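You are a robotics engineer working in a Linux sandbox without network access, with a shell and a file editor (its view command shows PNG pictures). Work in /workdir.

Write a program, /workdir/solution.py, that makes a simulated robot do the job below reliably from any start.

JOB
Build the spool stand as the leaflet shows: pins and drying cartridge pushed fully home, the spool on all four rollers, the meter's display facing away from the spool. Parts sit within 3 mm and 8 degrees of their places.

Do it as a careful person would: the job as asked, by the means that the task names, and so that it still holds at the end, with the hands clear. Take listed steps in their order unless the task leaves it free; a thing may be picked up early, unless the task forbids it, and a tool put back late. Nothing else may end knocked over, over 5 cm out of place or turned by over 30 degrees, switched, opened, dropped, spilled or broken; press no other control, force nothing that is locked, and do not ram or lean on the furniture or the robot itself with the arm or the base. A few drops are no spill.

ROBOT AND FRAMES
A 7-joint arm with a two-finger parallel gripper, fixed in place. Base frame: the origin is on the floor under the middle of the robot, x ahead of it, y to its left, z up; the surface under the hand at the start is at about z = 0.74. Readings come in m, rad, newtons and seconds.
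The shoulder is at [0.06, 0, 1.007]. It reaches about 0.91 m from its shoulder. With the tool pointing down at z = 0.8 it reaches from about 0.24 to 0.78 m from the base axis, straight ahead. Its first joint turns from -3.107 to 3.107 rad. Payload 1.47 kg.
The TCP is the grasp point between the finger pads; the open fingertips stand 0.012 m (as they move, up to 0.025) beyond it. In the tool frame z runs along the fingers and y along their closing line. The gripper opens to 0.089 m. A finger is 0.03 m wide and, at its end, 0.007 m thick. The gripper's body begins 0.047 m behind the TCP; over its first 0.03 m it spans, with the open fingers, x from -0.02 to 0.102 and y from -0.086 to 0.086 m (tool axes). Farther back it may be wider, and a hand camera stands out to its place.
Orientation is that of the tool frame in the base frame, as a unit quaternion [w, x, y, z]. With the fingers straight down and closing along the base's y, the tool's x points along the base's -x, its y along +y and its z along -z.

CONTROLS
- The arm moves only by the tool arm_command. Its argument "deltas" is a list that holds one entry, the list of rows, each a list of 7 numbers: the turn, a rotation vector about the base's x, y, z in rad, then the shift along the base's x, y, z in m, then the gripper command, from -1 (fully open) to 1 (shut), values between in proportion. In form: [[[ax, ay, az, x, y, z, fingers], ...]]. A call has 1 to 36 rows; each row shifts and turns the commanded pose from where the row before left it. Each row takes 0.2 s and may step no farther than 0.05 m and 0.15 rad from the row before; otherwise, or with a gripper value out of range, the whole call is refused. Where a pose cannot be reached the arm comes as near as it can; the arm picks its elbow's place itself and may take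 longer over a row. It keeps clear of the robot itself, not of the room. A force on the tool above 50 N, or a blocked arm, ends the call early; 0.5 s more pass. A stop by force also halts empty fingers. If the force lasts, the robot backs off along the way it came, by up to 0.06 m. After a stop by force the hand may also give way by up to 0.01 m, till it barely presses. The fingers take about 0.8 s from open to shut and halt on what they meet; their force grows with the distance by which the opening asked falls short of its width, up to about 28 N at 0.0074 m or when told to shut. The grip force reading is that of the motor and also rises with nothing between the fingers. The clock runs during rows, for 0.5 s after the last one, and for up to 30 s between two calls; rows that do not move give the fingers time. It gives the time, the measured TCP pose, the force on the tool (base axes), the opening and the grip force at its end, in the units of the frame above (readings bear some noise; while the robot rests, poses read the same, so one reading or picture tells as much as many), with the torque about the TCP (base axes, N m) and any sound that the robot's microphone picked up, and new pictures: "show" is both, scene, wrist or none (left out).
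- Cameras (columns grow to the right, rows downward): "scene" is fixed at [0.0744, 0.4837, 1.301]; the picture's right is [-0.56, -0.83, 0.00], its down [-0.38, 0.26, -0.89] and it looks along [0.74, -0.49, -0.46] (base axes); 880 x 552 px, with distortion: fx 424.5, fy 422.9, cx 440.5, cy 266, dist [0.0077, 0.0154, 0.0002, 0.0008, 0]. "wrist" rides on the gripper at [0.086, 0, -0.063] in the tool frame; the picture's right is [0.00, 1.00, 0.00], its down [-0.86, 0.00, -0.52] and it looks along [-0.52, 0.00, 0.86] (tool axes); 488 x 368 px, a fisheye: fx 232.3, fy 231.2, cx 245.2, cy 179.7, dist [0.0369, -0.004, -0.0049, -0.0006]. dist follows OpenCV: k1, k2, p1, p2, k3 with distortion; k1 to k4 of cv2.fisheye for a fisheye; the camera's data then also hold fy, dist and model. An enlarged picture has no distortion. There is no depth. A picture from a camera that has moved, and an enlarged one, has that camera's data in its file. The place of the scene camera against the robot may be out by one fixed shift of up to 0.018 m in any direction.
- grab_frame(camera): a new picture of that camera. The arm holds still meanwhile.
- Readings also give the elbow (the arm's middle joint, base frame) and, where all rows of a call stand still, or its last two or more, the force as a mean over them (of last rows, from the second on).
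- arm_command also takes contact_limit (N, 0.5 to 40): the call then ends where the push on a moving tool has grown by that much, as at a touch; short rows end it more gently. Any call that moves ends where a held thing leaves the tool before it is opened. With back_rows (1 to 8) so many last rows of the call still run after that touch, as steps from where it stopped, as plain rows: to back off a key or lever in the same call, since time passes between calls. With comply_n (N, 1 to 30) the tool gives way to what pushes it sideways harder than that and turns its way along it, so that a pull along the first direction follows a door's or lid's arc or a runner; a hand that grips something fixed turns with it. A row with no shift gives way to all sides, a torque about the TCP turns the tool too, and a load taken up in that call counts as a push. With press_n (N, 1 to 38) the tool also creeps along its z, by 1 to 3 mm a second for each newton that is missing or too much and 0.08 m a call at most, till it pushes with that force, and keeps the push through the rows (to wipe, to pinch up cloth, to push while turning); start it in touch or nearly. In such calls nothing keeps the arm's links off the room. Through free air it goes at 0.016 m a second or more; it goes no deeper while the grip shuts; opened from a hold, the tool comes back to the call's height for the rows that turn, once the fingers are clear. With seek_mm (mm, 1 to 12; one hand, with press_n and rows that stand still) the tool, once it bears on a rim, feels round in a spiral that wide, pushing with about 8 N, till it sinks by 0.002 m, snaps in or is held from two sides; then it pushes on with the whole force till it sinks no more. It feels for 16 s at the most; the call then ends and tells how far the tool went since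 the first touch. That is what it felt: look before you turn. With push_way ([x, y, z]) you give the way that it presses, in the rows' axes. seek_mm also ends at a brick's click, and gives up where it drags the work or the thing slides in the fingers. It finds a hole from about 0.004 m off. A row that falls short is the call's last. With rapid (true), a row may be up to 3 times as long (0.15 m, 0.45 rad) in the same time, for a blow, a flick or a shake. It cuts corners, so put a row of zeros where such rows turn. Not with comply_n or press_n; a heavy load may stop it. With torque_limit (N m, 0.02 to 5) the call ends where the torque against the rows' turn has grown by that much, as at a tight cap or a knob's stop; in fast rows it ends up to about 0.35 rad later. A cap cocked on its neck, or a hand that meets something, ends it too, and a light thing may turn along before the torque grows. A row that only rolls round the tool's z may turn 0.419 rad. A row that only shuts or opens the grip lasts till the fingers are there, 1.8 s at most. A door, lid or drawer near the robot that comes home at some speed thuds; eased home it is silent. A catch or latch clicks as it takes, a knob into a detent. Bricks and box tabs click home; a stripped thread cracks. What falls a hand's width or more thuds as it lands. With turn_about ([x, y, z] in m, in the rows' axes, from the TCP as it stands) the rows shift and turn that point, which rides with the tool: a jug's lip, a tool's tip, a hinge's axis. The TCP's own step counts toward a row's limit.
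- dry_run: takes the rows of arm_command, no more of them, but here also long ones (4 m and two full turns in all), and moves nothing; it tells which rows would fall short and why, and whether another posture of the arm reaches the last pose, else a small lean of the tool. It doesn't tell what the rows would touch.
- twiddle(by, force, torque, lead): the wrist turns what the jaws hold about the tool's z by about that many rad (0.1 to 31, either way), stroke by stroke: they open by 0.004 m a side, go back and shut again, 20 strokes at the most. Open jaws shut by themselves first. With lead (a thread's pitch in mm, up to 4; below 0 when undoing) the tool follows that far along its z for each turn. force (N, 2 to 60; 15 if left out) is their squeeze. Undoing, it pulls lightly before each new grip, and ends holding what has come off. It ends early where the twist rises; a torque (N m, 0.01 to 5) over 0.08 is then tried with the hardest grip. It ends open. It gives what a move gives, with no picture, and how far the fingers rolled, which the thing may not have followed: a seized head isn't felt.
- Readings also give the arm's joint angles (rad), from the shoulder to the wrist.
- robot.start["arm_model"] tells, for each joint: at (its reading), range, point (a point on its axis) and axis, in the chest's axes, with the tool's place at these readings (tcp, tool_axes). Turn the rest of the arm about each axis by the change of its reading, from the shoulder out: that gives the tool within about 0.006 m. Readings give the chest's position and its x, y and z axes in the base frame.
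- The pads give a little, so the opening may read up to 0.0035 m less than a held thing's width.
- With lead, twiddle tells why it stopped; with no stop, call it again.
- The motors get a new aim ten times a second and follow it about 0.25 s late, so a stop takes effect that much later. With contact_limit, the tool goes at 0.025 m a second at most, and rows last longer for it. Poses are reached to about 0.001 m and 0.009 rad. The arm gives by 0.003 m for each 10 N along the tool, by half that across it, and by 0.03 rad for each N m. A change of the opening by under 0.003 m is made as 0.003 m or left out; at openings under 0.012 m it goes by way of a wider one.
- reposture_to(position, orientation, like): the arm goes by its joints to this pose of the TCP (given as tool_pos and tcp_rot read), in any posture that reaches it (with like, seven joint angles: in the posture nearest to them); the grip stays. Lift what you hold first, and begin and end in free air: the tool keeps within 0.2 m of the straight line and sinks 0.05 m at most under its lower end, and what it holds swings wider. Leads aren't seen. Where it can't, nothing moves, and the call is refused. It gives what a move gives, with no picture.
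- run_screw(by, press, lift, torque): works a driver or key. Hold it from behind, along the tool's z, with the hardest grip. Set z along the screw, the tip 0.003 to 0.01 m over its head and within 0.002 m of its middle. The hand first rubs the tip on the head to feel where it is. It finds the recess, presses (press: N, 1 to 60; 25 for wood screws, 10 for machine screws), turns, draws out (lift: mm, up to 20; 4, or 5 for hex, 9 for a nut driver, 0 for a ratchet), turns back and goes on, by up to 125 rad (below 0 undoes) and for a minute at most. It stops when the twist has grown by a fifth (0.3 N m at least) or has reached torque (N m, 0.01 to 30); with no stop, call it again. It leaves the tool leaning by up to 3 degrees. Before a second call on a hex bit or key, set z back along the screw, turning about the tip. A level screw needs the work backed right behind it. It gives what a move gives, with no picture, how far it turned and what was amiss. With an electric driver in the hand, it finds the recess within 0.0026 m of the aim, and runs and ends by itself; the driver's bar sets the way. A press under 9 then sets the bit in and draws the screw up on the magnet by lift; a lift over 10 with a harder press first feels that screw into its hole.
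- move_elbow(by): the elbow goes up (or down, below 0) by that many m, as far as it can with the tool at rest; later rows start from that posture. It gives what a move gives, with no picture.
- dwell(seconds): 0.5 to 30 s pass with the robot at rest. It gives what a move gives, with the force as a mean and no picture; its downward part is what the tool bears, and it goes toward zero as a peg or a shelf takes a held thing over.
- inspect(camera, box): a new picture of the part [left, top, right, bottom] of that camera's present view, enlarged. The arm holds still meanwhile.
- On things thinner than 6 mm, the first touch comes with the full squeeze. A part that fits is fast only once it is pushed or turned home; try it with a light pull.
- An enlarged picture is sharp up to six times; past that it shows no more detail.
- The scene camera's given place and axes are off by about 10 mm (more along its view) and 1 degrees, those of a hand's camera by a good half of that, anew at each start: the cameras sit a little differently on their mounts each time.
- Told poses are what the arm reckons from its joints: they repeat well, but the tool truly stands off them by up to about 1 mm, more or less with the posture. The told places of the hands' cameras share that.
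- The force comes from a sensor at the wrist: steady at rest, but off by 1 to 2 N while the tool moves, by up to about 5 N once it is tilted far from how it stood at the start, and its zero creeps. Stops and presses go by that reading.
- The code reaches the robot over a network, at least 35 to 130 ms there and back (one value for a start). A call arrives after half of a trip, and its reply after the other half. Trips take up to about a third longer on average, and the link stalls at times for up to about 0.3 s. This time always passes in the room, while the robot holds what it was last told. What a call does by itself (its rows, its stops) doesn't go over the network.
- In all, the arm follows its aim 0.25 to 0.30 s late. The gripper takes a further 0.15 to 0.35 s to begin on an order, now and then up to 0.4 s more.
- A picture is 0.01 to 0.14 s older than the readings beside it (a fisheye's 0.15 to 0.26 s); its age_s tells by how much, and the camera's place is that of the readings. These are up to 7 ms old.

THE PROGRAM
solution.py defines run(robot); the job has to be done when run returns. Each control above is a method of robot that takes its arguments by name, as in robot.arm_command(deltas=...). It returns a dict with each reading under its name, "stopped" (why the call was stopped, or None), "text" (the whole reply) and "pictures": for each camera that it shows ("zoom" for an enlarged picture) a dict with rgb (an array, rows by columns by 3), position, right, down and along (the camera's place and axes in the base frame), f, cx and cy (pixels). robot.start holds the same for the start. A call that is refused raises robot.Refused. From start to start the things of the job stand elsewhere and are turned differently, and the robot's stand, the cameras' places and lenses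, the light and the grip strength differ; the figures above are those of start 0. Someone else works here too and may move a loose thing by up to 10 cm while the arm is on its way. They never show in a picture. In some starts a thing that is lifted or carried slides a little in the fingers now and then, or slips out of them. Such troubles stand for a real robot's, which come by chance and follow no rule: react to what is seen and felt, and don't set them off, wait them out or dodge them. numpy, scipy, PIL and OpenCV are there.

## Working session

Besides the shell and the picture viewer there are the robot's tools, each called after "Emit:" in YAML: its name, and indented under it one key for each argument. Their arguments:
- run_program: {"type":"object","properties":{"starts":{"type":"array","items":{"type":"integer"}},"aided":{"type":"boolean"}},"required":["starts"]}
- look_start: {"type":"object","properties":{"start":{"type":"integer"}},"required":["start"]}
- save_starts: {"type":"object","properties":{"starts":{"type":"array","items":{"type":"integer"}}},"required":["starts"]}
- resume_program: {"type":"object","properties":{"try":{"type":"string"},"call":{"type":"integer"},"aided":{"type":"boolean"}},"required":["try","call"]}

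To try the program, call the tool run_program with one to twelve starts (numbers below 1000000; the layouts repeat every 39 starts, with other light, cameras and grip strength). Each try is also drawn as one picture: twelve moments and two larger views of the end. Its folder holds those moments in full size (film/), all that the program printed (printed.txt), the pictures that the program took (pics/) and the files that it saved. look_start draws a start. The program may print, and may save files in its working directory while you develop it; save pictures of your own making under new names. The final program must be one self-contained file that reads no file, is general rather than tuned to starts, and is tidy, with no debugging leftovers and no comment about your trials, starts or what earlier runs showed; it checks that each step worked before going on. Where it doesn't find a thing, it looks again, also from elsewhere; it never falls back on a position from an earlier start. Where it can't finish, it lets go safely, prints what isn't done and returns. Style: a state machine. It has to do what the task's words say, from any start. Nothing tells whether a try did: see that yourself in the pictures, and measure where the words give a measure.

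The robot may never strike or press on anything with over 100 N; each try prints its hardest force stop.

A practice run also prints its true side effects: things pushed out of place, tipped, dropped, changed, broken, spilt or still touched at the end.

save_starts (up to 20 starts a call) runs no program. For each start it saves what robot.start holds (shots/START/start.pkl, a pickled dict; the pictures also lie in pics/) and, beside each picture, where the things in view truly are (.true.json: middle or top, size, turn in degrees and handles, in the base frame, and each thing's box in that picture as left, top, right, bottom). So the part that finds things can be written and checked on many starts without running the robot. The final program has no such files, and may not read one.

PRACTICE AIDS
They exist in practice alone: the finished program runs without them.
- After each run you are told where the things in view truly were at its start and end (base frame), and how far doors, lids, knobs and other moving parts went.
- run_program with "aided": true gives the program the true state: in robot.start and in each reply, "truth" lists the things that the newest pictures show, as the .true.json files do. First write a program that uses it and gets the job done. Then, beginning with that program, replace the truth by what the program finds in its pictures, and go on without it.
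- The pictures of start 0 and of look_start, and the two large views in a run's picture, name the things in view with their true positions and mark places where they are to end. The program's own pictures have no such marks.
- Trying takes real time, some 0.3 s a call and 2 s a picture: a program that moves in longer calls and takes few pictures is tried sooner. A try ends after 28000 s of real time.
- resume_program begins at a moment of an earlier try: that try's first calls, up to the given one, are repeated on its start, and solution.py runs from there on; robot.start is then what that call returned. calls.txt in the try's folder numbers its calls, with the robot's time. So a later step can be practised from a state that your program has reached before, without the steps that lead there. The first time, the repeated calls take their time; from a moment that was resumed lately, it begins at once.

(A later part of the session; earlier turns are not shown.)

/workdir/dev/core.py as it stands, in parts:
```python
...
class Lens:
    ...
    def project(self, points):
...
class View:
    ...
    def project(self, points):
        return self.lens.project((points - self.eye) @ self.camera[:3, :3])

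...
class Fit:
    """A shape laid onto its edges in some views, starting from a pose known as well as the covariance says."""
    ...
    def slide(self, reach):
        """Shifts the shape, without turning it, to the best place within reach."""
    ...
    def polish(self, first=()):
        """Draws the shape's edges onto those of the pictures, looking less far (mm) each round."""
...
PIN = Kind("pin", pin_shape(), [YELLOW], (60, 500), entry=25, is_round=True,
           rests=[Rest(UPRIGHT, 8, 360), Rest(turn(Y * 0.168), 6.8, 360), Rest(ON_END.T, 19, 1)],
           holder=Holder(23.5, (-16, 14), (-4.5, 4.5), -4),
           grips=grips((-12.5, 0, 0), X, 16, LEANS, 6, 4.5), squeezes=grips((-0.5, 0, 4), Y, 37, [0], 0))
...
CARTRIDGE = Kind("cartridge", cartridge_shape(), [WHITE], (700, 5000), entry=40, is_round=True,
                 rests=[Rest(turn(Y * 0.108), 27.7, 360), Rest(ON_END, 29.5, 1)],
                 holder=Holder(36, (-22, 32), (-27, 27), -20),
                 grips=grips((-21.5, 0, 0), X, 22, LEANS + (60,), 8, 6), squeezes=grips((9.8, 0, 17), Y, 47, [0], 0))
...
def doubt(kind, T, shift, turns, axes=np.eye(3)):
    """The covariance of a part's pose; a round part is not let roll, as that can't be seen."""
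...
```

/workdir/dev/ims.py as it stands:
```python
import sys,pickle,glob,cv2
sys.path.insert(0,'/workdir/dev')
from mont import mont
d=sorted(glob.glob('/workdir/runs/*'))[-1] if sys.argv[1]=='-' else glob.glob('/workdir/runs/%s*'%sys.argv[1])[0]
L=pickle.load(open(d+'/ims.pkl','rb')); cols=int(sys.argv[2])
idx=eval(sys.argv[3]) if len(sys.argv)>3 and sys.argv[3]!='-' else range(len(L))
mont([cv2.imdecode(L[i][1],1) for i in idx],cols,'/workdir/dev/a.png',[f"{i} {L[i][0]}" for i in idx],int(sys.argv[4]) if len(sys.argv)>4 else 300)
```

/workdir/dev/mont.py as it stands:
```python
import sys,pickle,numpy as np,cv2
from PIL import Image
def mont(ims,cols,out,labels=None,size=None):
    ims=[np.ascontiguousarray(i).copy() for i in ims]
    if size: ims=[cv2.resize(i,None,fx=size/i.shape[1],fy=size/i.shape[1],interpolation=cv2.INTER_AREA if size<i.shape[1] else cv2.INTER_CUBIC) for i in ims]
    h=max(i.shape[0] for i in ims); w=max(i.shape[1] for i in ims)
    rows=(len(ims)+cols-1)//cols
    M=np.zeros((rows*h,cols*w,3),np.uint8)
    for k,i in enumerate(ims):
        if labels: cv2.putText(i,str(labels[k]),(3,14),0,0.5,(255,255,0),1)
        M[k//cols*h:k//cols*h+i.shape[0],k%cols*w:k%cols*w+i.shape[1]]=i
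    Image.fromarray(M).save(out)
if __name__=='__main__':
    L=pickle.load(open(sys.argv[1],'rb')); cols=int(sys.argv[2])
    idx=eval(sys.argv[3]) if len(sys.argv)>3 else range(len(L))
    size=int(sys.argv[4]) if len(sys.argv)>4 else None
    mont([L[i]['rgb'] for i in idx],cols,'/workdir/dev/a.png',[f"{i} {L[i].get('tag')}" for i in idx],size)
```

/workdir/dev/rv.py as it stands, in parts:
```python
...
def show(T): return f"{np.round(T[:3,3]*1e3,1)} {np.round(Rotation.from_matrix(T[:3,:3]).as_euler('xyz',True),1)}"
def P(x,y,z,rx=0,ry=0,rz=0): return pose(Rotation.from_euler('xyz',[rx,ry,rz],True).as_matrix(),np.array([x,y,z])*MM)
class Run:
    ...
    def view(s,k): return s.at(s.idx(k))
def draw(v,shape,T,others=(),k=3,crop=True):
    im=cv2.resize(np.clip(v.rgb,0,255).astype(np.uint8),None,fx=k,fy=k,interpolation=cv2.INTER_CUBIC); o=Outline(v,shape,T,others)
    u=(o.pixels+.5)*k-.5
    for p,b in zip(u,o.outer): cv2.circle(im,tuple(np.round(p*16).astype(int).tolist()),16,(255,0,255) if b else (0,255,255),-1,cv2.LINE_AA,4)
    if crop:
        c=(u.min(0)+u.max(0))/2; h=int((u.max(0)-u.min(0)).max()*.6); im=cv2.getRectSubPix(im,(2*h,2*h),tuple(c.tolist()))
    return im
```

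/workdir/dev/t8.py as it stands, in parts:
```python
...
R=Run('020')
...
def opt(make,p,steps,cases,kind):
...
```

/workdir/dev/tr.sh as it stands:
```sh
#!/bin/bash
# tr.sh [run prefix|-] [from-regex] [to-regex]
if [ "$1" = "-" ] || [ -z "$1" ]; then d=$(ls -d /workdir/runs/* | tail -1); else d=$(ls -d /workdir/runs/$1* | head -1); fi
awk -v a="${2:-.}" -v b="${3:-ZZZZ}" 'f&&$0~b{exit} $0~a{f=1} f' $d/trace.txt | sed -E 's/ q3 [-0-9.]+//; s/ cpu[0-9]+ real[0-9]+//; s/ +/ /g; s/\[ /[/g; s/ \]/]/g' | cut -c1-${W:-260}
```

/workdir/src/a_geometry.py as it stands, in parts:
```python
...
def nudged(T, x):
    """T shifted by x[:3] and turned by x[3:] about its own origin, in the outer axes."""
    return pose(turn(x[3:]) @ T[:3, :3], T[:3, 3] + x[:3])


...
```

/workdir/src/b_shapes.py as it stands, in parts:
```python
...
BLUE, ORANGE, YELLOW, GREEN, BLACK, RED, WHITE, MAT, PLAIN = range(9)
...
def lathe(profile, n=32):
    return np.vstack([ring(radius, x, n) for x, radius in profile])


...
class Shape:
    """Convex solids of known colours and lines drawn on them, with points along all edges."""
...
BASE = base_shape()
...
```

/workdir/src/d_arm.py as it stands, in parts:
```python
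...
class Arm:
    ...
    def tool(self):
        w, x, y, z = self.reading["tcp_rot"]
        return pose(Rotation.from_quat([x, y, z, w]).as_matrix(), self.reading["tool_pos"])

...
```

```bash
cd /workdir; W=200 dev/tr.sh 021 "#152" "== reach spool" | head -70
```

```text
 #152 identify meter [599.9 -403. 755.9] [-0. 0. 32.5] d [0.1 -0.3 -0.5 -0.2 -0.1 8.3] m1.57 s0.75 c0.88 seen1.00 = 1.19
 settled True stored False others [(np.float64(1.28), 16), (np.float64(1.28), 16), (np.float64(1.16), 16), (np.float64(1.0), 16)]
 display False 1.0 0.26212975
== choose meter c280
== reach meter c280
 c281 t568 1 [594. -375.9 880.3] e [0.1 0.1 -0.2] 5 F [-0.3, -0.1, -0.5] w26.8 q7 -2.2 
 c282 t576 35 [600.1 -403.1 880.3] e [0.2 -0.1 -0.2] 7 F [-0.2, -0.3, -0.5] w26.8 q7 1.9 
 c283 t579 3 [600.1 -403.5 829.] e [0.2 -0.5 -0.2] 7 F [-0.4, 0.0, -0.5] w26.8 q7 1.8 
 #154 refit meter [600.1 -402.8 755.8] [0. 0. -147.6] d [0.2 0.2 -0.1 -0.1 -0.1 67.8] m0.89 s0.86 c1.00 seen1.00 = 1.36
== grasp meter c284
 c285 t582 5 [600.4 -403. 778.4] e [0.3 -0.2 -0.7] 9 F [-0.6, 0.0, -0.4] w26.8 q7 1.9 
 c286 t583 1 [600.4 -403. 778.5] e [0.3 -0.2 -0.6] 2 F [-0.4, -0.4, -0.4] w13.9 q7 1.9 
 c287 t585 6 [600.2 -402.7 818.9] e [0.1 0.1 -0.2] 2 F [-0.2, -0.2, -0.4] w13.9 q7 1.9 
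== carry meter c287 held [-0. 0. 23.2] [180. 0. 0.]
 c288 t588 14 [384.8 -98.7 872.8] e [0.3 0. -0.7] 9 F [-0.3, -0.2, -0.7] w13.9 q7 1.4 
 c289 t591 3 [384.9 -99.4 823.5] e [0.4 -0.7 0.] 7 F [0.3, -0.1, -0.3] w13.9 q7 1.4 
 #155 sight_held meter [385. -99.5 800.3] [-0. -0.4 -96.2] d [0.1 0. -0. -1.3 1. 1.4] m1.08 s0.85 c0.65 seen0.68 = 1.18
 #156 sight_held meter [385.1 -98.6 799.6] [-0. 0. -96.1] d [0.2 1. -0.7 6.3 0.4 4.] m1.08 s0.94 c0.85 seen0.68 = 1.37
 #157 sight_base base [464.4 -80.2 740.1] [0. -0. -96.6] d [0.2 -0.3 0.1 -0.1 0. 0.] m1.27 s0.89 c0.99 seen0.38 = 1.39
== align meter c290 held [-1. -0.1 23.9] [179.9 -0.4 -0.2]
 c291 t594 3 [385. -100.3 804.1] e [0.5 -0.4 -0.4] 9 F [-0.2, 0.1, -0.3] w13.9 q7 1.4 
 #158 sight_held meter [385.2 -99.6 780.4] [-0. 0. -96.] d [-0. -0.2 0.2 -0.3 0. 0.6] m1.41 s0.96 c0.99 seen0.69 = 1.45
 #159 sight_base base [464.3 -79.8 740.1] [0. -0. -96.6] d [-0.1 0.4 0.1 -0.1 -0.2 0.8] m0.70 s0.94 c1.00 seen0.21 = 1.44
== lower_in meter c292 held [-0.8 -0.1 23.7] [179.9 -0.3 -0.3]
 c293 t595 3 [384.1 -99.7 800.9] e [-0.3 -0.2 -0.4] 9 F [-0.1, 0.0, -0.2] w13.9 q7 1.4 
 c294 t597 7 [384.5 -99.4 797.3] e [0.1 0.1 1.] 9 F [-0.2, 0.7, 1.9] w13.9 q7 1.4 
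 #160 sight_base base [464.1 -79.9 740.] [0. -0. -96.6] d [-0.2 -0.1 0. -0.1 -0.2 0.1] m0.58 s0.96 c1.00 seen0.17 = 1.46
 #161 sight_held meter [384.7 -98.8 773.7] [-0. -0. -96.] d [-0. -0.1 0.1 -0.7 0. -0.6] m1.39 s0.99 c0.98 seen0.64 = 1.47
 c296 t599 4 [384.5 -99.8 822.7] e [0.1 -0.3 -0.4] 9 F [-0.2, -0.2, -0.6] w13.9 q7 1.4 
== carry meter c296 held [-0.7 -0.1 23.6] [179.9 -0.3 -0.2]
 c297 t601 3 [384.5 -99.8 823.7] e [0.3 -0.3 -0.4] 8 F [-0.3, -0.1, -0.5] w13.9 q7 1.4 
 #162 sight_held meter [384.7 -99.2 800.] [-0. -0. -96.] d [0. 0. -0.1 0. 0.1 0.6] m1.25 s0.85 c0.88 seen0.75 = 1.29
 #163 sight_held meter [384.8 -98.9 799.7] [-0.1 0.1 -96.] d [0.1 0.3 -0.4 2.2 1.3 1.7] m1.25 s0.85 c0.92 seen0.79 = 1.31
 #164 sight_base base [464.3 -80.1 740.1] [0. -0. -96.6] d [0.2 -0.2 0.1 -0.2 -0. -0.6] m1.25 s0.87 c1.00 seen0.38 = 1.37
== align meter c298 held [-0.7 -0.1 23.7] [179.9 -0.3 -0.3]
 c299 t603 3 [384.7 -99.8 803.9] e [0.3 -0.2 -0.4] 9 F [0.0, 0.0, -0.4] w13.9 q7 1.4 
 #165 sight_held meter [384.9 -99.2 780.3] [-0. 0. -96.] d [-0. 0. 0.1 0.4 -0. 0.9] m1.10 s0.94 c0.99 seen0.74 = 1.43
 #166 sight_base base [464. -79.9 740.] [0. 0. -96.6] d [-0.3 0.2 0. -0. -0.3 35.1] m0.64 s0.93 c1.00 seen0.21 = 1.43
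== lower_in meter c300 held [-0.8 -0.1 23.6] [179.9 -0.3 -0.3]
 c301 t605 3 [384.2 -99.4 800.7] e [0.1 0. -0.4] 10 F [-0.3, 0.1, -0.6] w13.9 q7 1.4 
 c302 t607 6 [384.7 -99.4 797.2] e [0.6 0. 1.1] 10 F [-0.6, 1.3, 1.4] w13.9 q7 1.4 
 #167 sight_base base [464.3 -80.1 740.1] [0. -0. -96.6] d [0.2 -0.2 0.1 -0.2 -0. 0.5] m0.59 s0.95 c1.00 seen0.17 = 1.45
 #168 sight_held meter [384.9 -98.8 773.6] [-0.1 -0. -96.] d [-0. -0.1 0. -1.2 0.2 -0.1] m1.12 s0.90 c0.98 seen0.69 = 1.39
 c304 t609 4 [384. -99.2 822.8] e [-0.1 0.2 -0.3] 10 F [-0.4, 0.0, -0.9] w13.9 q7 1.4 
== carry meter c304 held [-0.7 -0.1 23.6] [179.9 -0.3 -0.3]
 c305 t610 3 [384.7 -99.9 823.6] e [0.3 -0.2 -0.6] 9 F [-0.2, 0.0, -0.6] w13.9 q7 1.4 
 #169 sight_held meter [384.9 -99.4 799.9] [-0.1 -0.1 -96.] d [0. -0. -0.1 -0.2 0.4 0.5] m1.05 s0.81 c0.88 seen0.77 = 1.25
 #170 sight_held meter [385. -99. 799.6] [-0.2 0.1 -96.] d [0.1 0.3 -0.4 3.2 2.1 0.5] m1.05 s0.81 c0.92 seen0.80 = 1.27
 #171 sight_base base [464.3 -80.2 740.] [0. -0. -96.6] d [-0. -0.2 0. -0.3 -0. -0.7] m1.25 s0.88 c0.99 seen0.38 = 1.38
== align meter c306 held [-0.7 -0.1 23.7] [179.9 -0.2 -0.3]
 c307 t612 3 [384.4 -99.4 803.9] e [0.1 0.3 -0.3] 11 F [-0.4, 0.0, -0.7] w13.9 q7 1.4 
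 #172 sight_held meter [384.6 -98.8 780.3] [-0.1 -0. -96.] d [-0. 0. 0.1 1.1 -0. -0.1] m1.07 s0.91 c0.98 seen0.74 = 1.40
 #173 sight_base base [464.1 -79.8 740.2] [0. -0. -96.6] d [-0.2 0.4 0.2 -0.1 -0.2 0.2] m0.67 s0.92 c1.00 seen0.21 = 1.42
== lower_in meter c308 held [-0.7 -0.1 23.6] [179.9 -0.3 -0.3]
 c309 t614 3 [384.9 -99.5 800.6] e [0.7 -0.1 -0.7] 10 F [-0.4, -0.3, -0.5] w13.9 q7 1.4 
 c310 t616 7 [384.8 -99.5 797.3] e [0.6 -0.1 1.] 10 F [-0.4, 0.7, 2.2] w13.9 q7 1.4 
 #174 sight_base base [464. -80. 740.1] [0. 0. -96.6] d [-0.1 -0.2 0.1 -0. -0.3 34.3] m0.50 s0.95 c1.00 seen0.18 = 1.45
 #175 sight_held meter [384.9 -99. 773.7] [-0.1 -0.1 -96.] d [-0. -0.1 0. -1.2 -0.1 -0.6] m1.11 s0.98 c0.98 seen0.64 = 1.46
 c312 t618 4 [384.5 -100. 823.1] e [0.3 -0.6 0.] 10 F [-0.3, -0.1, -0.5] w13.9 q7 1.4 
== carry meter c312 held [-0.7 -0.1 23.6] [179.9 -0.2 -0.3]
 c313 t619 3 [384.7 -99.9 824.] e [0.6 -0.4 -0.1] 11 F [-0.4, 0.0, -0.6] w13.9 q7 1.4 
 #176 sight_held meter [384.9 -99.4 800.4] [-0.1 -0.1 -96.] d [0. 0. -0. 0.2 0.1 0.7] m1.23 s0.82 c0.88 seen0.75 = 1.26
 #177 sight_held meter [384.9 -98.9 800.] [-0.1 0.1 -95.9] d [0.1 0.5 -0.4 3.7 -0.2 1.8] m1.23 s0.84 c0.91 seen0.76 = 1.29
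 #178 sight_base base [464.3 -80.1 740.1] [0. -0. -96.6] d [0.3 -0.1 0.1 -0.3 -0.1 0.1] m1.24 s0.89 c1.00 seen0.38 = 1.39
== align meter c314 held [-0.7 -0.1 23.6] [179.9 -0.2 -0.3]
 c315 t622 3 [384.5 -99.6 803.9] e [0.1 0. -0.3] 11 F [-0.2, 0.0, -0.3] w13.9 q7 1.4 
 #179 sight_held meter [384.7 -99. 780.3] [-0.1 -0. -95.9] d [-0. 0. 0. 1. 0.1 0.7] m1.09 s0.90 c0.99 seen0.74 = 1.40
 #180 sight_base base [464.1 -79.8 740.1] [0. -0. -96.6] d [-0.2 0.3 0.1 -0.2 -0.2 1.] m0.66 s0.92 c1.00 seen0.21 = 1.42
== lower_in meter c316 held [-0.7 -0.1 23.6] [179.9 -0.3 -0.4]
 c317 t623 3 [384.9 -99.6 801.] e [0.7 -0.2 -0.1] 11 F [0.1, 0.1, -0.5] w13.9 q7 1.4 
```

```bash
cd /workdir; W=220 dev/tr.sh 021 "== reach spool" | head -70; python3 dev/ims.py 021 3 "[220,223,224,225,226,227]" 420
```

```text
== reach spool c355
 c356 t672 1 [383.4 -98.6 840.3] e [-0.3 0.2 -0.2] 0 F [-0.3, 0.3, -0.6] w55.9 q7 1.4 
 c357 t676 17 [600.2 188.5 955.2] e [-0.3 0.7 -0.7] 4 F [-0.4, 0.1, -1.1] w55.9 q7 0.4 
 c358 t678 2 [600.7 187.6 930.6] e [0.2 -0.2 -0.3] 4 F [-0.4, 0.3, -0.6] w55.9 q7 0.4 
 #213 refit spool [600.3 188.2 827.2] [0. 0. 92.2] d [-0.2 0.4 0. 0. 0. -0.1] m1.35 s0.89 c0.73 seen1.00 = 1.26
== grasp spool c359
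 c360 t681 6 [600.3 188.5 880.5] e [-0. 0.3 -0.4] 4 F [-0.1, 0.2, -0.6] w55.9 q7 0.4 
 c361 t682 1 [600.4 188.4 880.7] e [0.1 0.2 -0.2] 4 F [-0.5, 0.1, -0.5] w43.9 q7 0.4 
 c362 t684 6 [600.9 188.5 920.7] e [0.6 0.3 -0.2] 4 F [-0.4, 0.0, -4.2] w43.9 q7 0.4 
== carry spool c362 held [0. 0. 53.7] [-180. -0. -90.]
 c363 t687 11 [488.4 -82.8 941.] e [-0.4 -0. -0.4] 3 F [-0.3, 0.3, -3.9] w43.9 q7 -0.1 
 #214 sight_held spool [488.4 -82.7 887.6] [-0.1 0. 83.6] d [-0.2 0. 0.3 -1.1 0.1 2.6] m1.09 s0.84 c0.71 seen0.99 = 1.20
 #215 sight_held spool [488.2 -82.7 887.6] [39.9 -0. 83.6] d [-0.4 0.1 0.3 -0.2 0. 3.4] m1.10 s0.87 c0.73 seen1.00 = 1.23
 #216 sight_base base [464.6 -80. 740.] [0. 0. -96.6] d [0.7 -0.1 0. 0. -0. -0.1] m0.80 s0.79 c0.94 seen0.26 = 1.26
== align spool c364 held [-0.2 -0. 53.4] [-180. -0.1 -90.1]
 c365 t690 3 [489.4 -83. 920.4] e [-0.2 -0. -0.7] 3 F [-0.4, -0.2, -4.0] w43.9 q7 -0.1 
 #217 sight_held spool [489.1 -82.9 867.2] [-0.1 -0.1 83.7] d [-0.2 0. 0.2 1.4 -0.2 0.9] m1.09 s0.79 c0.70 seen1.00 = 1.14
 #218 sight_held spool [489.1 -82.9 867.2] [-32.1 -0.1 83.7] d [-0.2 0.1 0.2 3.2 -0.4 1.8] m1.20 s0.82 c0.70 seen1.00 = 1.18
 #219 sight_base base [464. -80.4 740.] [0. 0. -96.7] d [-0.6 -0.3 0. 0. -0. -0.8] m0.74 s0.78 c0.97 seen0.24 = 1.27
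== lower_in spool c366 held [-0.3 -0. 53.2] [-180. 0. -90.2]
 c367 t692 3 [489.8 -83.1 917.5] e [0.6 0.2 -0.4] 5 F [-0.4, 0.1, -3.9] w43.9 q7 -0.1 
 c368 t694 7 [489.7 -83. 912.8] e [0.5 0.3 -0.1] 5 F [-0.4, 0.0, -3.9] w43.9 q7 -0.1 
 c369 t695 5 [489.5 -83.7 908.] e [0.3 -0.4 0.] 3 F [-0.7, 0.0, -3.2] w43.9 q7 -0.1 STOP
 #220 sight_base base [464.1 -80.3 740.] [-0. 0. -96.7] d [0.1 0. 0. 0.1 0. -0.5] m0.71 s0.83 c0.98 seen0.22 = 1.32
 #221 sight_held spool [489.2 -83.6 854.8] [-0. -0.1 83.6] d [0. 0. -0. 0.2 -0. 0.] m1.03 s0.75 c0.69 seen1.00 = 1.10
 #222 sight_held spool [489.3 -83.6 854.8] [-32. -0.1 83.6] d [0. 0. -0. 2.3 -0.3 -0.1] m1.17 s0.80 c0.69 seen1.00 = 1.15
== release spool c370 held [-0.3 -0.1 53.2] [-180. 0. -90.2]
 c371 t698 1 [489.7 -83.7 908.2] e [0.5 -0.4 0.2] 4 F [-0.4, 0.0, -0.7] w55.9 q7 -0.1 
 c372 t700 6 [489.4 -83.2 958.1] e [0.2 0.1 0.1] 4 F [-0.5, 0.0, -0.8] w55.9 q7 -0.1 
== check spool c372
 #223 sight_base base [463.9 -80.3 740.] [0. 0. -96.6] d [-0.2 0.1 0. -0. -0. 0.6] m0.89 s0.91 c0.99 seen0.25 = 1.41
 #224 sight_part spool [488.8 -82.9 854.4] [0. -0. -96.6] d [0. 0.3 -0.3 -0.1 0. 0.5] m1.45 s0.88 c0.67 seen1.00 = 1.22
== choose spool c373
== reach cartridge c373
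 c374 t702 1 [489.5 -83.2 958.2] e [0.3 0.1 0.2] 4 F [-0.5, -0.1, -0.8] w34.0 q7 -0.1 
 c375 t706 17 [491.3 -276.7 983.1] e [0.5 0.1 0.1] 3 F [-0.3, 0.5, -0.4] w33.6 q7 1.1 
 c376 t712 5 [490.6 -276.5 837.8] e [-0.2 0.3 0.] 3 F [-0.5, 0.4, -0.1] w33.6 q7 0.9 
 #225 refit cartridge [504.7 -227.8 775.7] [0. -0. 73.5] d [-0.5 0.6 -0.2 0. -0. 70.1] m0.56 s0.85 c0.46 seen0.73 = 1.08
== grasp cartridge c377
 c378 t716 5 [494.7 -263.3 789.6] e [0.7 0.5 0.4] 3 F [-0.6, 0.5, -0.4] w33.6 q7 0.9 
 c379 t717 1 [493.9 -264. 789.5] e [-0.1 -0.2 0.3] 2 F [-0.8, 0.2, -0.2] w24.0 q7 0.9 
 c380 t719 6 [494. -263.6 829.3] e [-0. 0.2 0.1] 2 F [-0.5, 0.4, -0.8] w24.0 q7 1.0 
== carry cartridge c380 held [-32.7 0. 22.8] [-180. -15. -180.]
 c381 t721 9 [478. -178.5 993.3] e [0.4 0.6 0.3] 5 F [-0.3, 0.7, -1.1] w23.6 q7 1.1 
 c382 t726 4 [477.2 -178.6 892.9] e [-0.4 0.5 -0.1] 3 F [-0.6, 0.5, -0.8] w23.6 q7 1.0 
 #226 sight_held cartridge [481.5 -141.2 879.1] [-0.1 -0.2 83.5] d [0. 0.1 -0.3 0.3 -0. 0.1] m0.56 s0.48 c0.04 seen0.56 = 0.50
 #227 sight_held cartridge [482. -137.6 874.9] [-0.1 15.2 83.8] d [0.5 3.7 -4.6 10.9 -1.3 5.5] m0.67 s0.72 c0.12 seen0.56 = 0.78
== set_down cartridge c383 held [-32.7 0. 22.8] [-180. -15. -180.]
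== give_up cartridge c383 held [-32.7 0. 22.8] [-180. -15. -180.]
== park cartridge c383 held [-32.7 0. 22.8] [-180. -15. -180.]
 c384 t728 3 [477.5 -179. 973.6] e [-0.1 0.1 0.6] 3 F [-0.4, 0.2, -0.9] w23.6 q7 1.1 
```

View /workdir/dev/a.png

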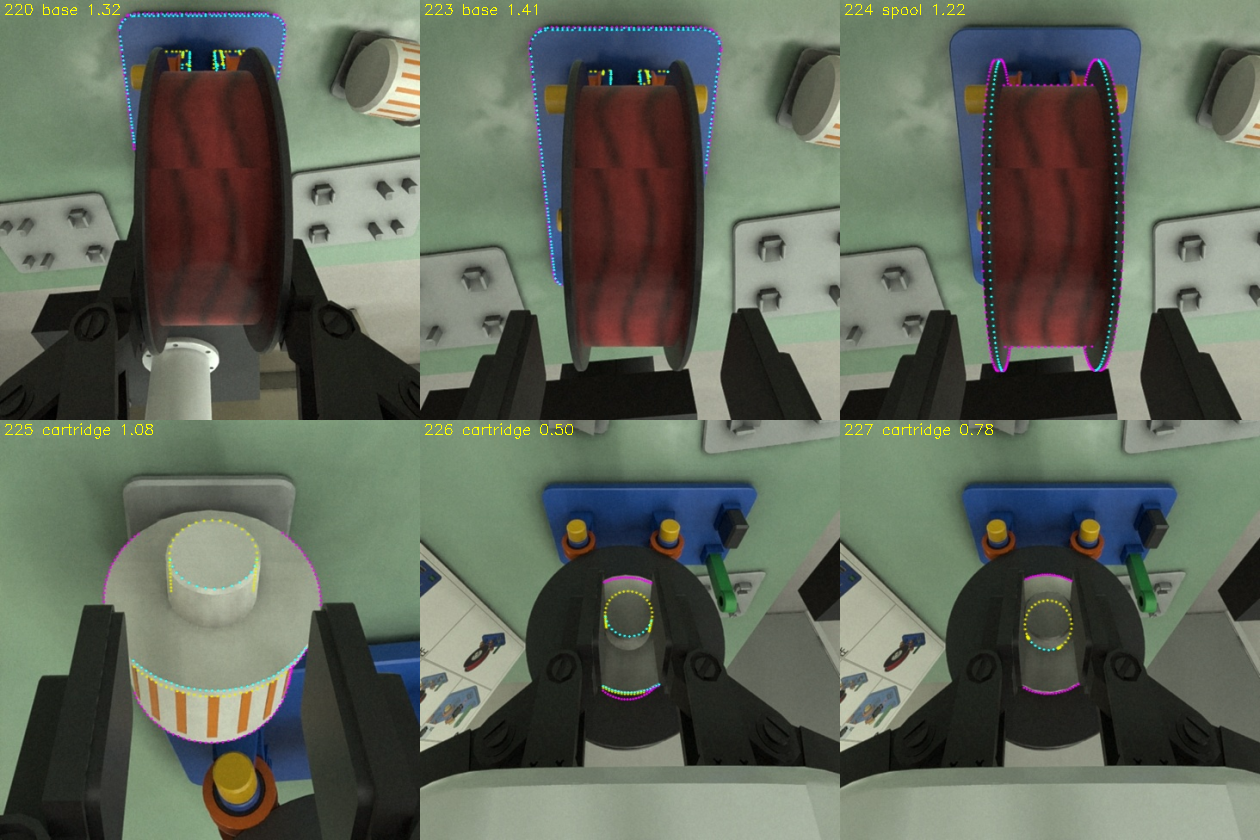

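```bash
cd /workdir; cat dev/t8.py | head -50; grep -n "cartridge" runs/021*/trace.txt | head; cat > /tmp/v.py <<'E'
import sys; sys.path.insert(0,'/workdir/dev')
from rv import *
r=Run('021')
ims=[]
v=r.view(225); ims.append(draw(v,CARTRIDGE.shape,P(504.7,-227.8,775.7,0,0,73.5)))
v=r.view(227); ims.append(np.clip(draw(v,CARTRIDGE.shape,P(482,-137.6,874.9,0,15.2,83.8),k=4)*1.8,0,255).astype(np.uint8))
mont(ims,2,'/workdir/dev/a.png',['a','b'],750)
print(v.rgb[240,244],v.rgb[200,244],v.rgb[290,244],v.rgb[100,60])
E
python3 /tmp/v.py
```

```text
from rv import *
R=Run('020')
def guide(p):
    h,c,r,hole,top,foot,fc=p
    eye=lathe([(-h,r-c),(-h+c,r),(h-c,r),(h,r-c)])[:,[1,0,2]]+[0,0,26]
    lines=[(ring(hole,s*h,16)[:,[1,0,2]]+[0,0,26],Y*s) for s in(-1,1)]
    post=np.vstack([box((-9,9),(-6,6),(foot+fc,top)),box((-9+fc,9-fc),(-6+fc,6-fc),(foot,))])
    return Shape([(GREEN,post),(GREEN,eye)],lines)
def cost(shape,cases,kind):
    tot=[]
    for v,T,others,sl in cases:
        f=Fit(v,shape,T,doubt(kind,T,*sl),others).polish(); tot.append(f.sharp)
    return tot
def opt(make,p,steps,cases,kind):
    p=np.array(p,float); best=cost(make(p),cases,kind); print(p,np.array(best))
    for it in range(2):
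        for i,s in enumerate(steps):
            for d in (s,-s):
                while True:
                    q=p.copy(); q[i]+=d
                    try: c=cost(make(q),cases,kind)
                    except Exception: break
                    if sum(c)>sum(best)+.004: p,best=q,c
                    else: break
        print(p,np.array(best))
    return p
if __name__=='__main__':
    T=P(441.7,-386.1,781.5,0,0,101.5); B=P(468.3,-73,740,0,0,-92.8); t=(1,[.1,.1,1]); h=(.3,.3)
    hold=Thing(GUIDE,T,True,True).holder()
    cases=[([R.view(23)],T,hold,t),([R.view(67)],T,hold,t),([R.view(68)],P(392.7,-39.8,825.4,0,0,87.3),[],h),([R.view(71)],P(394.1,-40.1,807.1,-.1,-.1,86.9),[],h),([R.view(78)],B@STEPS[8].seat,[(BASE,B)],t)]
    opt(guide,[5.5,.4,11,4,19.5,-37,.5],[.2,.2,.2,.3,.5,.3,.25],cases,GUIDE)
30:   #14 identify cartridge [ 505.2 -228.5  775.9] [ 0.   0.  73.4] d [  0.   -0.   -0.1  -0.    0.  -44.6] m0.73 s0.88 c0.31 seen0.99 = 1.03
609:== reach cartridge c373 cpu105 real792
613:   #225 refit cartridge [ 504.7 -227.8  775.7] [ 0.  -0.  73.5] d [-0.5  0.6 -0.2  0.  -0.  70.1] m0.56 s0.85 c0.46 seen0.73 = 1.08
614:== grasp cartridge c377 cpu106 real800
618:== carry cartridge c380 cpu106 real805 held [-32.7   0.   22.8] [-180.  -15. -180.]
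621:   #226 sight_held cartridge [ 481.5 -141.2  879.1] [-0.1 -0.2 83.5] d [ 0.   0.1 -0.3  0.3 -0.   0.1] m0.56 s0.48 c0.04 seen0.56 = 0.50
622:   #227 sight_held cartridge [ 482.  -137.6  874.9] [-0.1 15.2 83.8] d [ 0.5  3.7 -4.6 10.9 -1.3  5.5] m0.67 s0.72 c0.12 seen0.56 = 0.78
623:== set_down cartridge c383 cpu106 real814 held [-32.7   0.   22.8] [-180.  -15. -180.]
624:== give_up cartridge c383 cpu106 real814 held [-32.7   0.   22.8] [-180.  -15. -180.]
625:== park cartridge c383 cpu106 real814 held [-32.7   0.   22.8] [-180.  -15. -180.]
[70.45 72.25 62.79] [89.75 92.89 78.74] [77.21 79.48 67.77] [119.67 143.47 115.62]
```

View /workdir/dev/a.png

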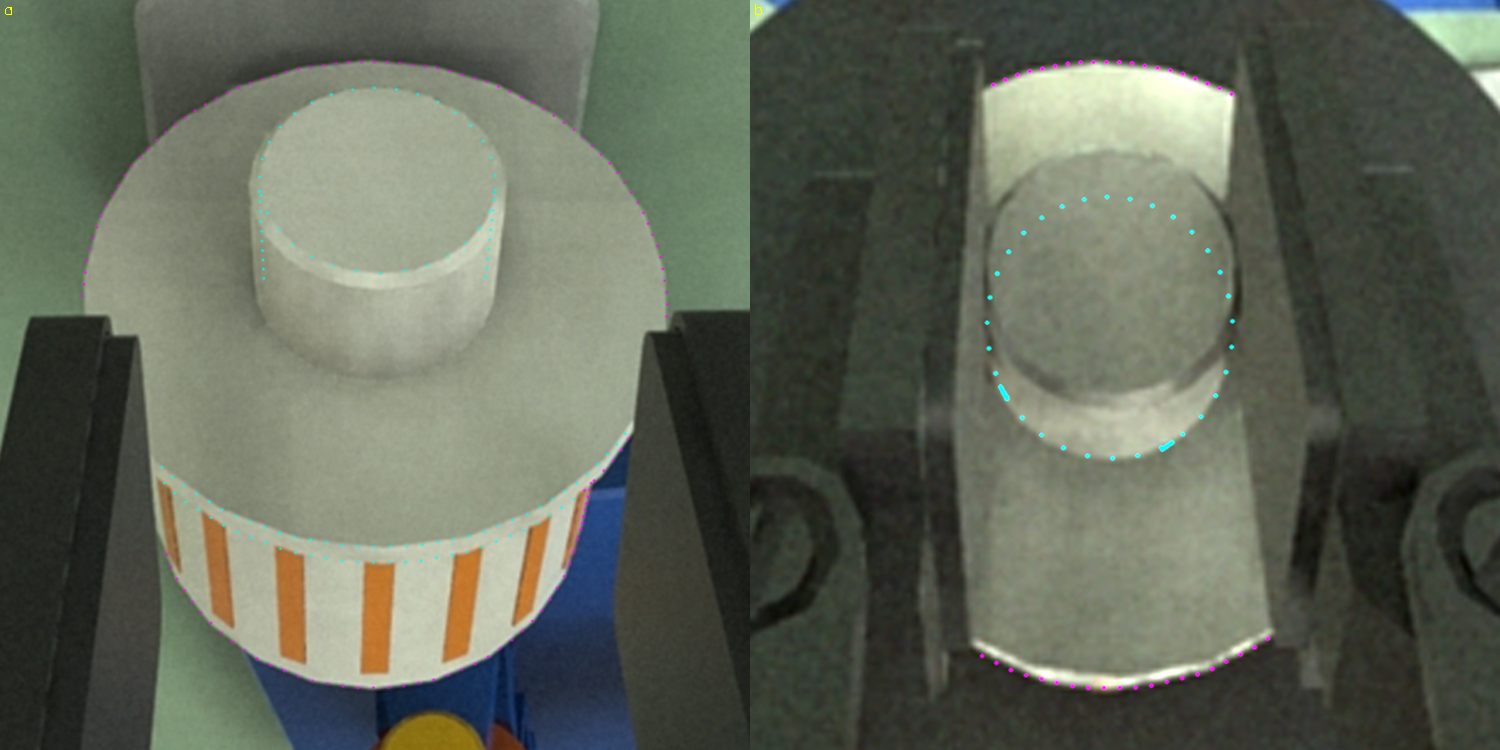

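```bash
cd /workdir; cat > /tmp/v.py <<'E'
import sys; sys.path.insert(0,'/workdir/dev')
from t8 import *
r=Run('021')
def cart(p):
    k0,kr,kc,f0,f1,fr,br,be,bc=p
    return Shape([(WHITE, lathe([(k0, kr-kc),(k0+kc,kr), (f0+1, kr)])), (WHITE, lathe([(f0, fr), (f1, fr)])),
                  (WHITE, lathe([(f1-1, br), (be-bc, br), (be, br-bc)]))],step=1)
T=P(504.9,-228,775.8,0,0,73.5); t=(1,[.1,.1,1])
cases=[([r.view(225)],T,[],t),([r.view(14)],T,[],t),([R.view(14)],T,[],t)]
p=opt(cart,[-29.5,12,1,-13.5,-10.5,29,25,29.5,3],[.3,.2,.2,.3,.3,.2,.2,.3,.4],cases,CARTRIDGE)
S=cart(p)
v=r.view(227); ims=[]
T0=P(481.5,-141.2,879.1,0,0,83.5); ax=v.tool[:3,:3]
for a in range(-12,24,3):
    T=nudged(T0,np.r_[0,0,0,T0[:3,1]*math.radians(a)])
    f=Fit([v],S,T,doubt(CARTRIDGE,T,[6,.5,6],[1.5,3,1.5],ax)).slide(.006).polish(); print(a,show(f.T),round(f.match,2),round(f.sharp,2))
    ims.append((f.sharp,f.T))
T=max(ims,key=lambda x:x[0])[1]
mont([draw(r.view(14),S,P(505.2,-228.5,775.9,0,0,73.4),k=3),np.clip(draw(v,S,T,k=4)*1.8,0,255).astype(np.uint8)],2,'/workdir/dev/a.png',['a','b'],600)
E
python3 /tmp/v.py
```

```text
[-29.5  12.    1.  -13.5 -10.5  29.   25.   29.5   3. ] [0.93 0.94 0.95]
[-29.2  12.    1.  -13.5 -10.5  29.   25.   29.5   3. ] [0.94 0.94 0.94]
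[-29.2  12.    1.  -13.5 -10.5  29.   25.   29.5   3. ] [0.94 0.94 0.94]
-12 [ 481.6 -140.1  882.3] [  0.  -11.5  83.4] 0.26 0.51
-9 [ 481.7 -139.6  881. ] [ 0.  -8.3 83.5] 0.34 0.53
-6 [ 481.7 -139.6  880. ] [ 0.  -5.4 83.5] 0.34 0.57
-3 [ 481.6 -139.9  879.3] [-0.  -3.1 83.5] 0.35 0.57
0 [ 481.5 -141.6  878. ] [ 0.   2.7 83.6] 0.54 0.82
3 [ 481.5 -141.6  877.9] [ 0.   3.  83.6] 0.69 0.83
6 [ 481.7 -140.6  877.3] [ 0.   5.7 83.8] 0.62 0.75
9 [ 481.7 -139.6  876.6] [ 0.   8.1 83.7] 0.47 0.68
12 [ 481.9 -138.3  875.7] [ 0.  11.8 83.6] 0.41 0.62
15 [ 481.9 -137.7  875. ] [-0.1 14.2 83.3] 0.42 0.61
18 [ 481.4 -142.5  875.2] [ 0.1 17.6 83.9] 0.33 0.46
21 [ 481.4 -142.4  874.7] [-0.  20.5 83.4] 0.27 0.41
```

View /workdir/dev/a.png

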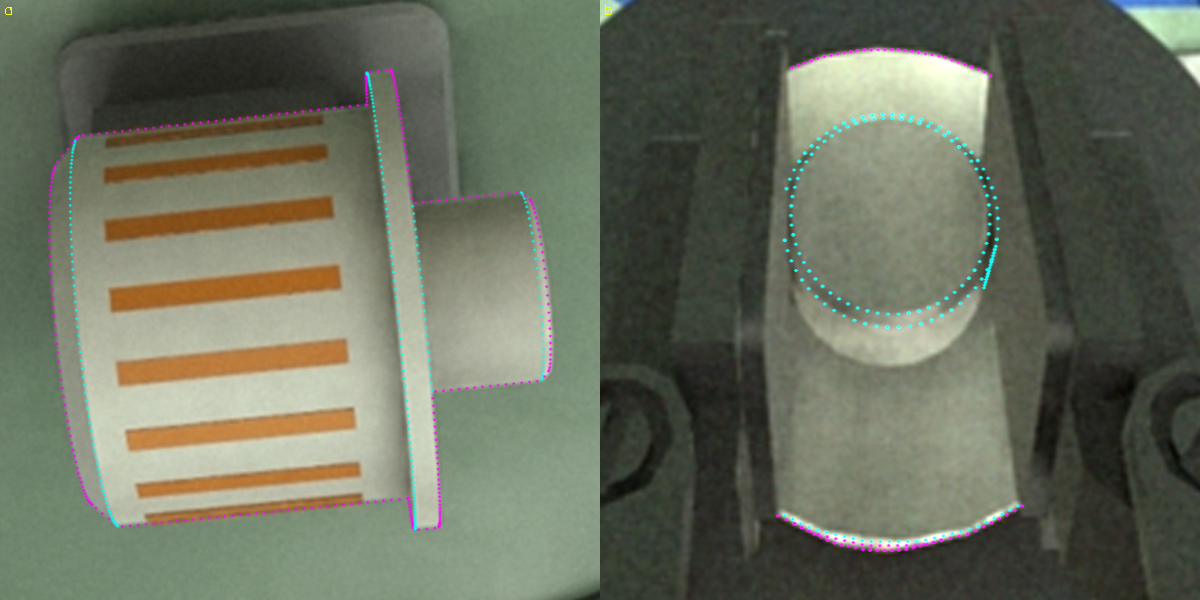

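```bash
cd /workdir; W=170 dev/tr.sh 021 "== align pin 3" "== reach pin 4" | grep -v "^==" | head -60; grep "sight_part pin" runs/021*/trace.txt | cut -c1-150
```

```text
 c197 t402 3 [536.3 3.4 803.8] e [-0.3 -0.3 0.6] 10 F [-0.7, -0.1, -0.5] w16.1 q7 -1.7 
 #103 sight_held pin [535. -20.6 784.4] [-0.2 -0.4 -92.8] d [0. -0.1 0.1 -0.7 0. 1.5] m1.41 s0.96 c0.95 seen0.82 = 1.43
 #104 sight_base base [468.2 -74.2 740.3] [0. -0. -92.4] d [0.1 0.1 0.3 -0.1 -0.5 1.6] m0.65 s0.86 c0.92 seen0.22 = 1.32
 c199 t403 2 [537. 0.3 803.9] e [0.6 -0.7 0.4] 9 F [-0.4, 0.0, -0.5] w16.1 q7 -1.7 
 c200 t405 5 [536. -12.9 803.4] e [0.1 -0.9 -0.1] 6 F [0.6, -0.9, -1.1] w16.1 q7 -1.7 
 #105 sight_base base [467.3 -78.3 740.3] [0. 0. -94.4] d [-1. -4.1 0.3 0.1 -0.4 -0.] m0.45 s0.93 c0.99 seen0.15 = 1.43
 #106 sight_held pin [534.8 -36.8 783.9] [-0.1 -0.3 -92.5] d [0. 0.1 0. -1.2 0.1 1.1] m1.38 s0.96 c0.97 seen0.73 = 1.44
 c202 t407 4 [537.5 1.2 803.8] e [0.6 -0.2 0.3] 6 F [-0.6, -0.4, -0.5] w16.1 q7 -1.7 
 c203 t408 2 [536.7 1.2 828.7] e [-0.2 -0.2 0.2] 7 F [-0.2, -0.1, -0.7] w16.1 q7 -1.6 
 c204 t409 3 [538.6 -0.5 828.7] e [0.1 -0.8 0.2] 6 F [-0.5, -0.2, -0.1] w16.1 q7 -1.6 
 #107 sight_held pin [536.6 -24.3 809.1] [-0.2 -0.3 -94.6] d [-0. 0.1 -0.1 0.4 -0. 0.3] m1.28 s0.90 c0.83 seen0.82 = 1.31
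 #108 sight_base base [466.9 -78.4 740.1] [-0. -0. -94.3] d [-0.3 -0.1 0.1 0. 0.1 1.6] m1.31 s0.89 c0.95 seen0.40 = 1.37
 c206 t411 3 [538. -2.9 803.5] e [0.1 -0.1 0.2] 7 F [-0.4, -0.1, -0.5] w16.1 q7 -1.6 
 #109 sight_held pin [536. -26.8 784.] [-0.2 -0.2 -94.5] d [-0. -0.1 0.1 1. -0.1 0.5] m1.41 s0.97 c0.92 seen0.83 = 1.44
 #110 sight_base base [467.1 -78.2 740.2] [0. -0. -94.4] d [0.2 0.2 0.2 -0.2 -0. 33.4] m0.57 s0.87 c0.92 seen0.22 = 1.33
 c208 t413 2 [538.4 -5.8 803.6] e [0.5 -0.3 0.3] 5 F [-0.4, -0.2, -0.7] w16.1 q7 -1.6 
 c209 t414 5 [537.1 -18.7 803.1] e [0.2 -0.2 -0.2] 5 F [-0.6, 0.2, -0.8] w16.1 q7 -1.7 
 #111 sight_base base [467. -79.4 740.2] [0. -0. -94.9] d [-0.1 -1.2 0.2 -0.2 -0.3 25.6] m0.49 s0.91 c0.90 seen0.15 = 1.36
 #112 sight_held pin [535.1 -42.4 783.7] [-0.2 -0.2 -94.5] d [0. 0.2 0. 0.8 -0.1 0.3] m1.28 s0.90 c0.96 seen0.70 = 1.37
 c211 t417 5 [536.9 -32.1 803.1] e [0.4 -0.6 -0.2] 4 F [-0.7, -0.2, -0.7] w16.1 q7 -1.7 
 #113 sight_base base [466.9 -81.2 740.1] [0. 0. -95.5] d [-0.2 -1.7 0.1 -0. -0.1 -10.7] m0.24 s0.87 c0.78 seen0.09 = 1.26
 #114 sight_held pin [534.7 -55.6 783.8] [-0.2 -0.2 -95.] d [0. 0.2 0.1 -0.6 0.1 0.2] m1.24 s0.93 c0.97 seen0.61 = 1.41
 c213 t418 3 [536.5 -37.4 803.1] e [-0. 0.2 0.] 5 F [-0.7, 1.3, -0.2] w16.1 q7 -1.7 
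 #115 sight_base base [466.7 -81.7 740.1] [0. -0. -95.6] d [-0.1 -0.5 0.1 -0.2 -0.3 -1.8] m0.26 s0.87 c0.80 seen0.08 = 1.27
 #116 sight_held pin [534. -60.7 783.9] [-0.2 -0.1 -95.6] d [0. 0.2 0.1 0.2 -0. 0.1] m1.40 s0.93 c0.95 seen0.61 = 1.40
 c215 t420 1 [536.6 -38.2 803.2] e [0.1 -0.6 0.1] 5 F [-0.5, -0.2, -0.3] w28.3 q7 -1.7 
 c216 t422 5 [536.4 -38.3 854.] e [-0.1 -0.6 0.9] 5 F [-0.6, -0.4, -0.4] w28.3 q7 -1.6 
 #117 sight_base base [466.8 -81.7 740.3] [0.1 -0. -95.8] d [0.1 -0. 0.3 -0.5 -0.9 -3.1] m0.45 s0.95 c1.00 seen0.14 = 1.45
 #118 sight_part pin [534.2 -60.2 784.6] [0.1 -0.1 -95.8] d [0. 1.1 0.7 -0.5 0.1 -0.7] m1.87 s0.99 c1.00 seen0.74 = 1.49
   #86 sight_part pin [453.7 -46.4 784.2] [  0.   -0.1 -92.2] d [-0.1  1.   0.7 -0.6  0.  -0.9] m1.86 s0.99 c1.00 seen0.72 = 1.49
   #99 sight_part pin [ 451.8 -101.1  784.2] [-0.   0.1 87.8] d [-0.  -0.9  0.5 -0.7  0.   1.6] m1.83 s0.98 c1.00 seen0.74 = 1.48
   #118 sight_part pin [534.2 -60.2 784.6] [  0.1  -0.1 -95.8] d [ 0.   1.1  0.7 -0.5  0.1 -0.7] m1.87 s0.99 c1.00 seen0.74 = 1.49
   #133 sight_part pin [ 529.3 -113.7  784.2] [-0.   0.1 85. ] d [-0.1 -0.8  0.5 -1.   0.1 -0.7] m1.85 s0.98 c1.00 seen0.74 = 1.48
```

```bash
cd /workdir; ls runs/021*/; cat runs/021*/printed.txt | tail -15; cat > /tmp/v.py <<'E'
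import sys; sys.path.insert(0,'/workdir/dev')
from rv import *
r=Run('021')
B=P(466.8,-81.7,740.3,0.1,0,-95.8); v=r.view(118); T=P(534.2,-60.2,784.6,.1,-.1,-95.8)
def crop(im,v,p,k,h):
    u=(v.project(p)+.5)*k-.5; return cv2.getRectSubPix(im,(h,h),tuple(u.tolist()))
a=crop(draw(v,BASE,B,[(PIN.shape,T)],k=4,crop=False),v,T[:3,3],4,1000); b=crop(draw(v,PIN.shape,T,[(BASE,B)],k=4,crop=False),v,T[:3,3],4,1000)
mont([a,b],2,'/workdir/dev/a.png',['a','b'],700)
E
python3 /tmp/v.py
```

```text
calls.txt
film
film.png
ims.pkl
pics
printed.txt
solution.py
trace.txt
views.pkl
Fitted: roller 1, 0.1 mm and 0.1 degrees off.
Fitted: roller 2, 0.4 mm and 0.2 degrees off.
The roller slipped out of the fingers.
Fitted: roller 3, 0.6 mm and 0.1 degrees off.
Fitted: roller 4, 0.5 mm and 0.1 degrees off.
Fitted: pin 1, 1.2 mm and 0.1 degrees off.
Fitted: pin 2, 1.0 mm and 0.1 degrees off.
Fitted: pin 3, 1.3 mm and 0.0 degrees off.
Fitted: pin 4, 0.9 mm and 0.1 degrees off.
Fitted: guide, 0.3 mm and 0.0 degrees off.
Fitted: meter, 0.8 mm and 0.3 degrees off.
Fitted: spool, 0.4 mm and 0.0 degrees off.
Not done: cartridge.
```

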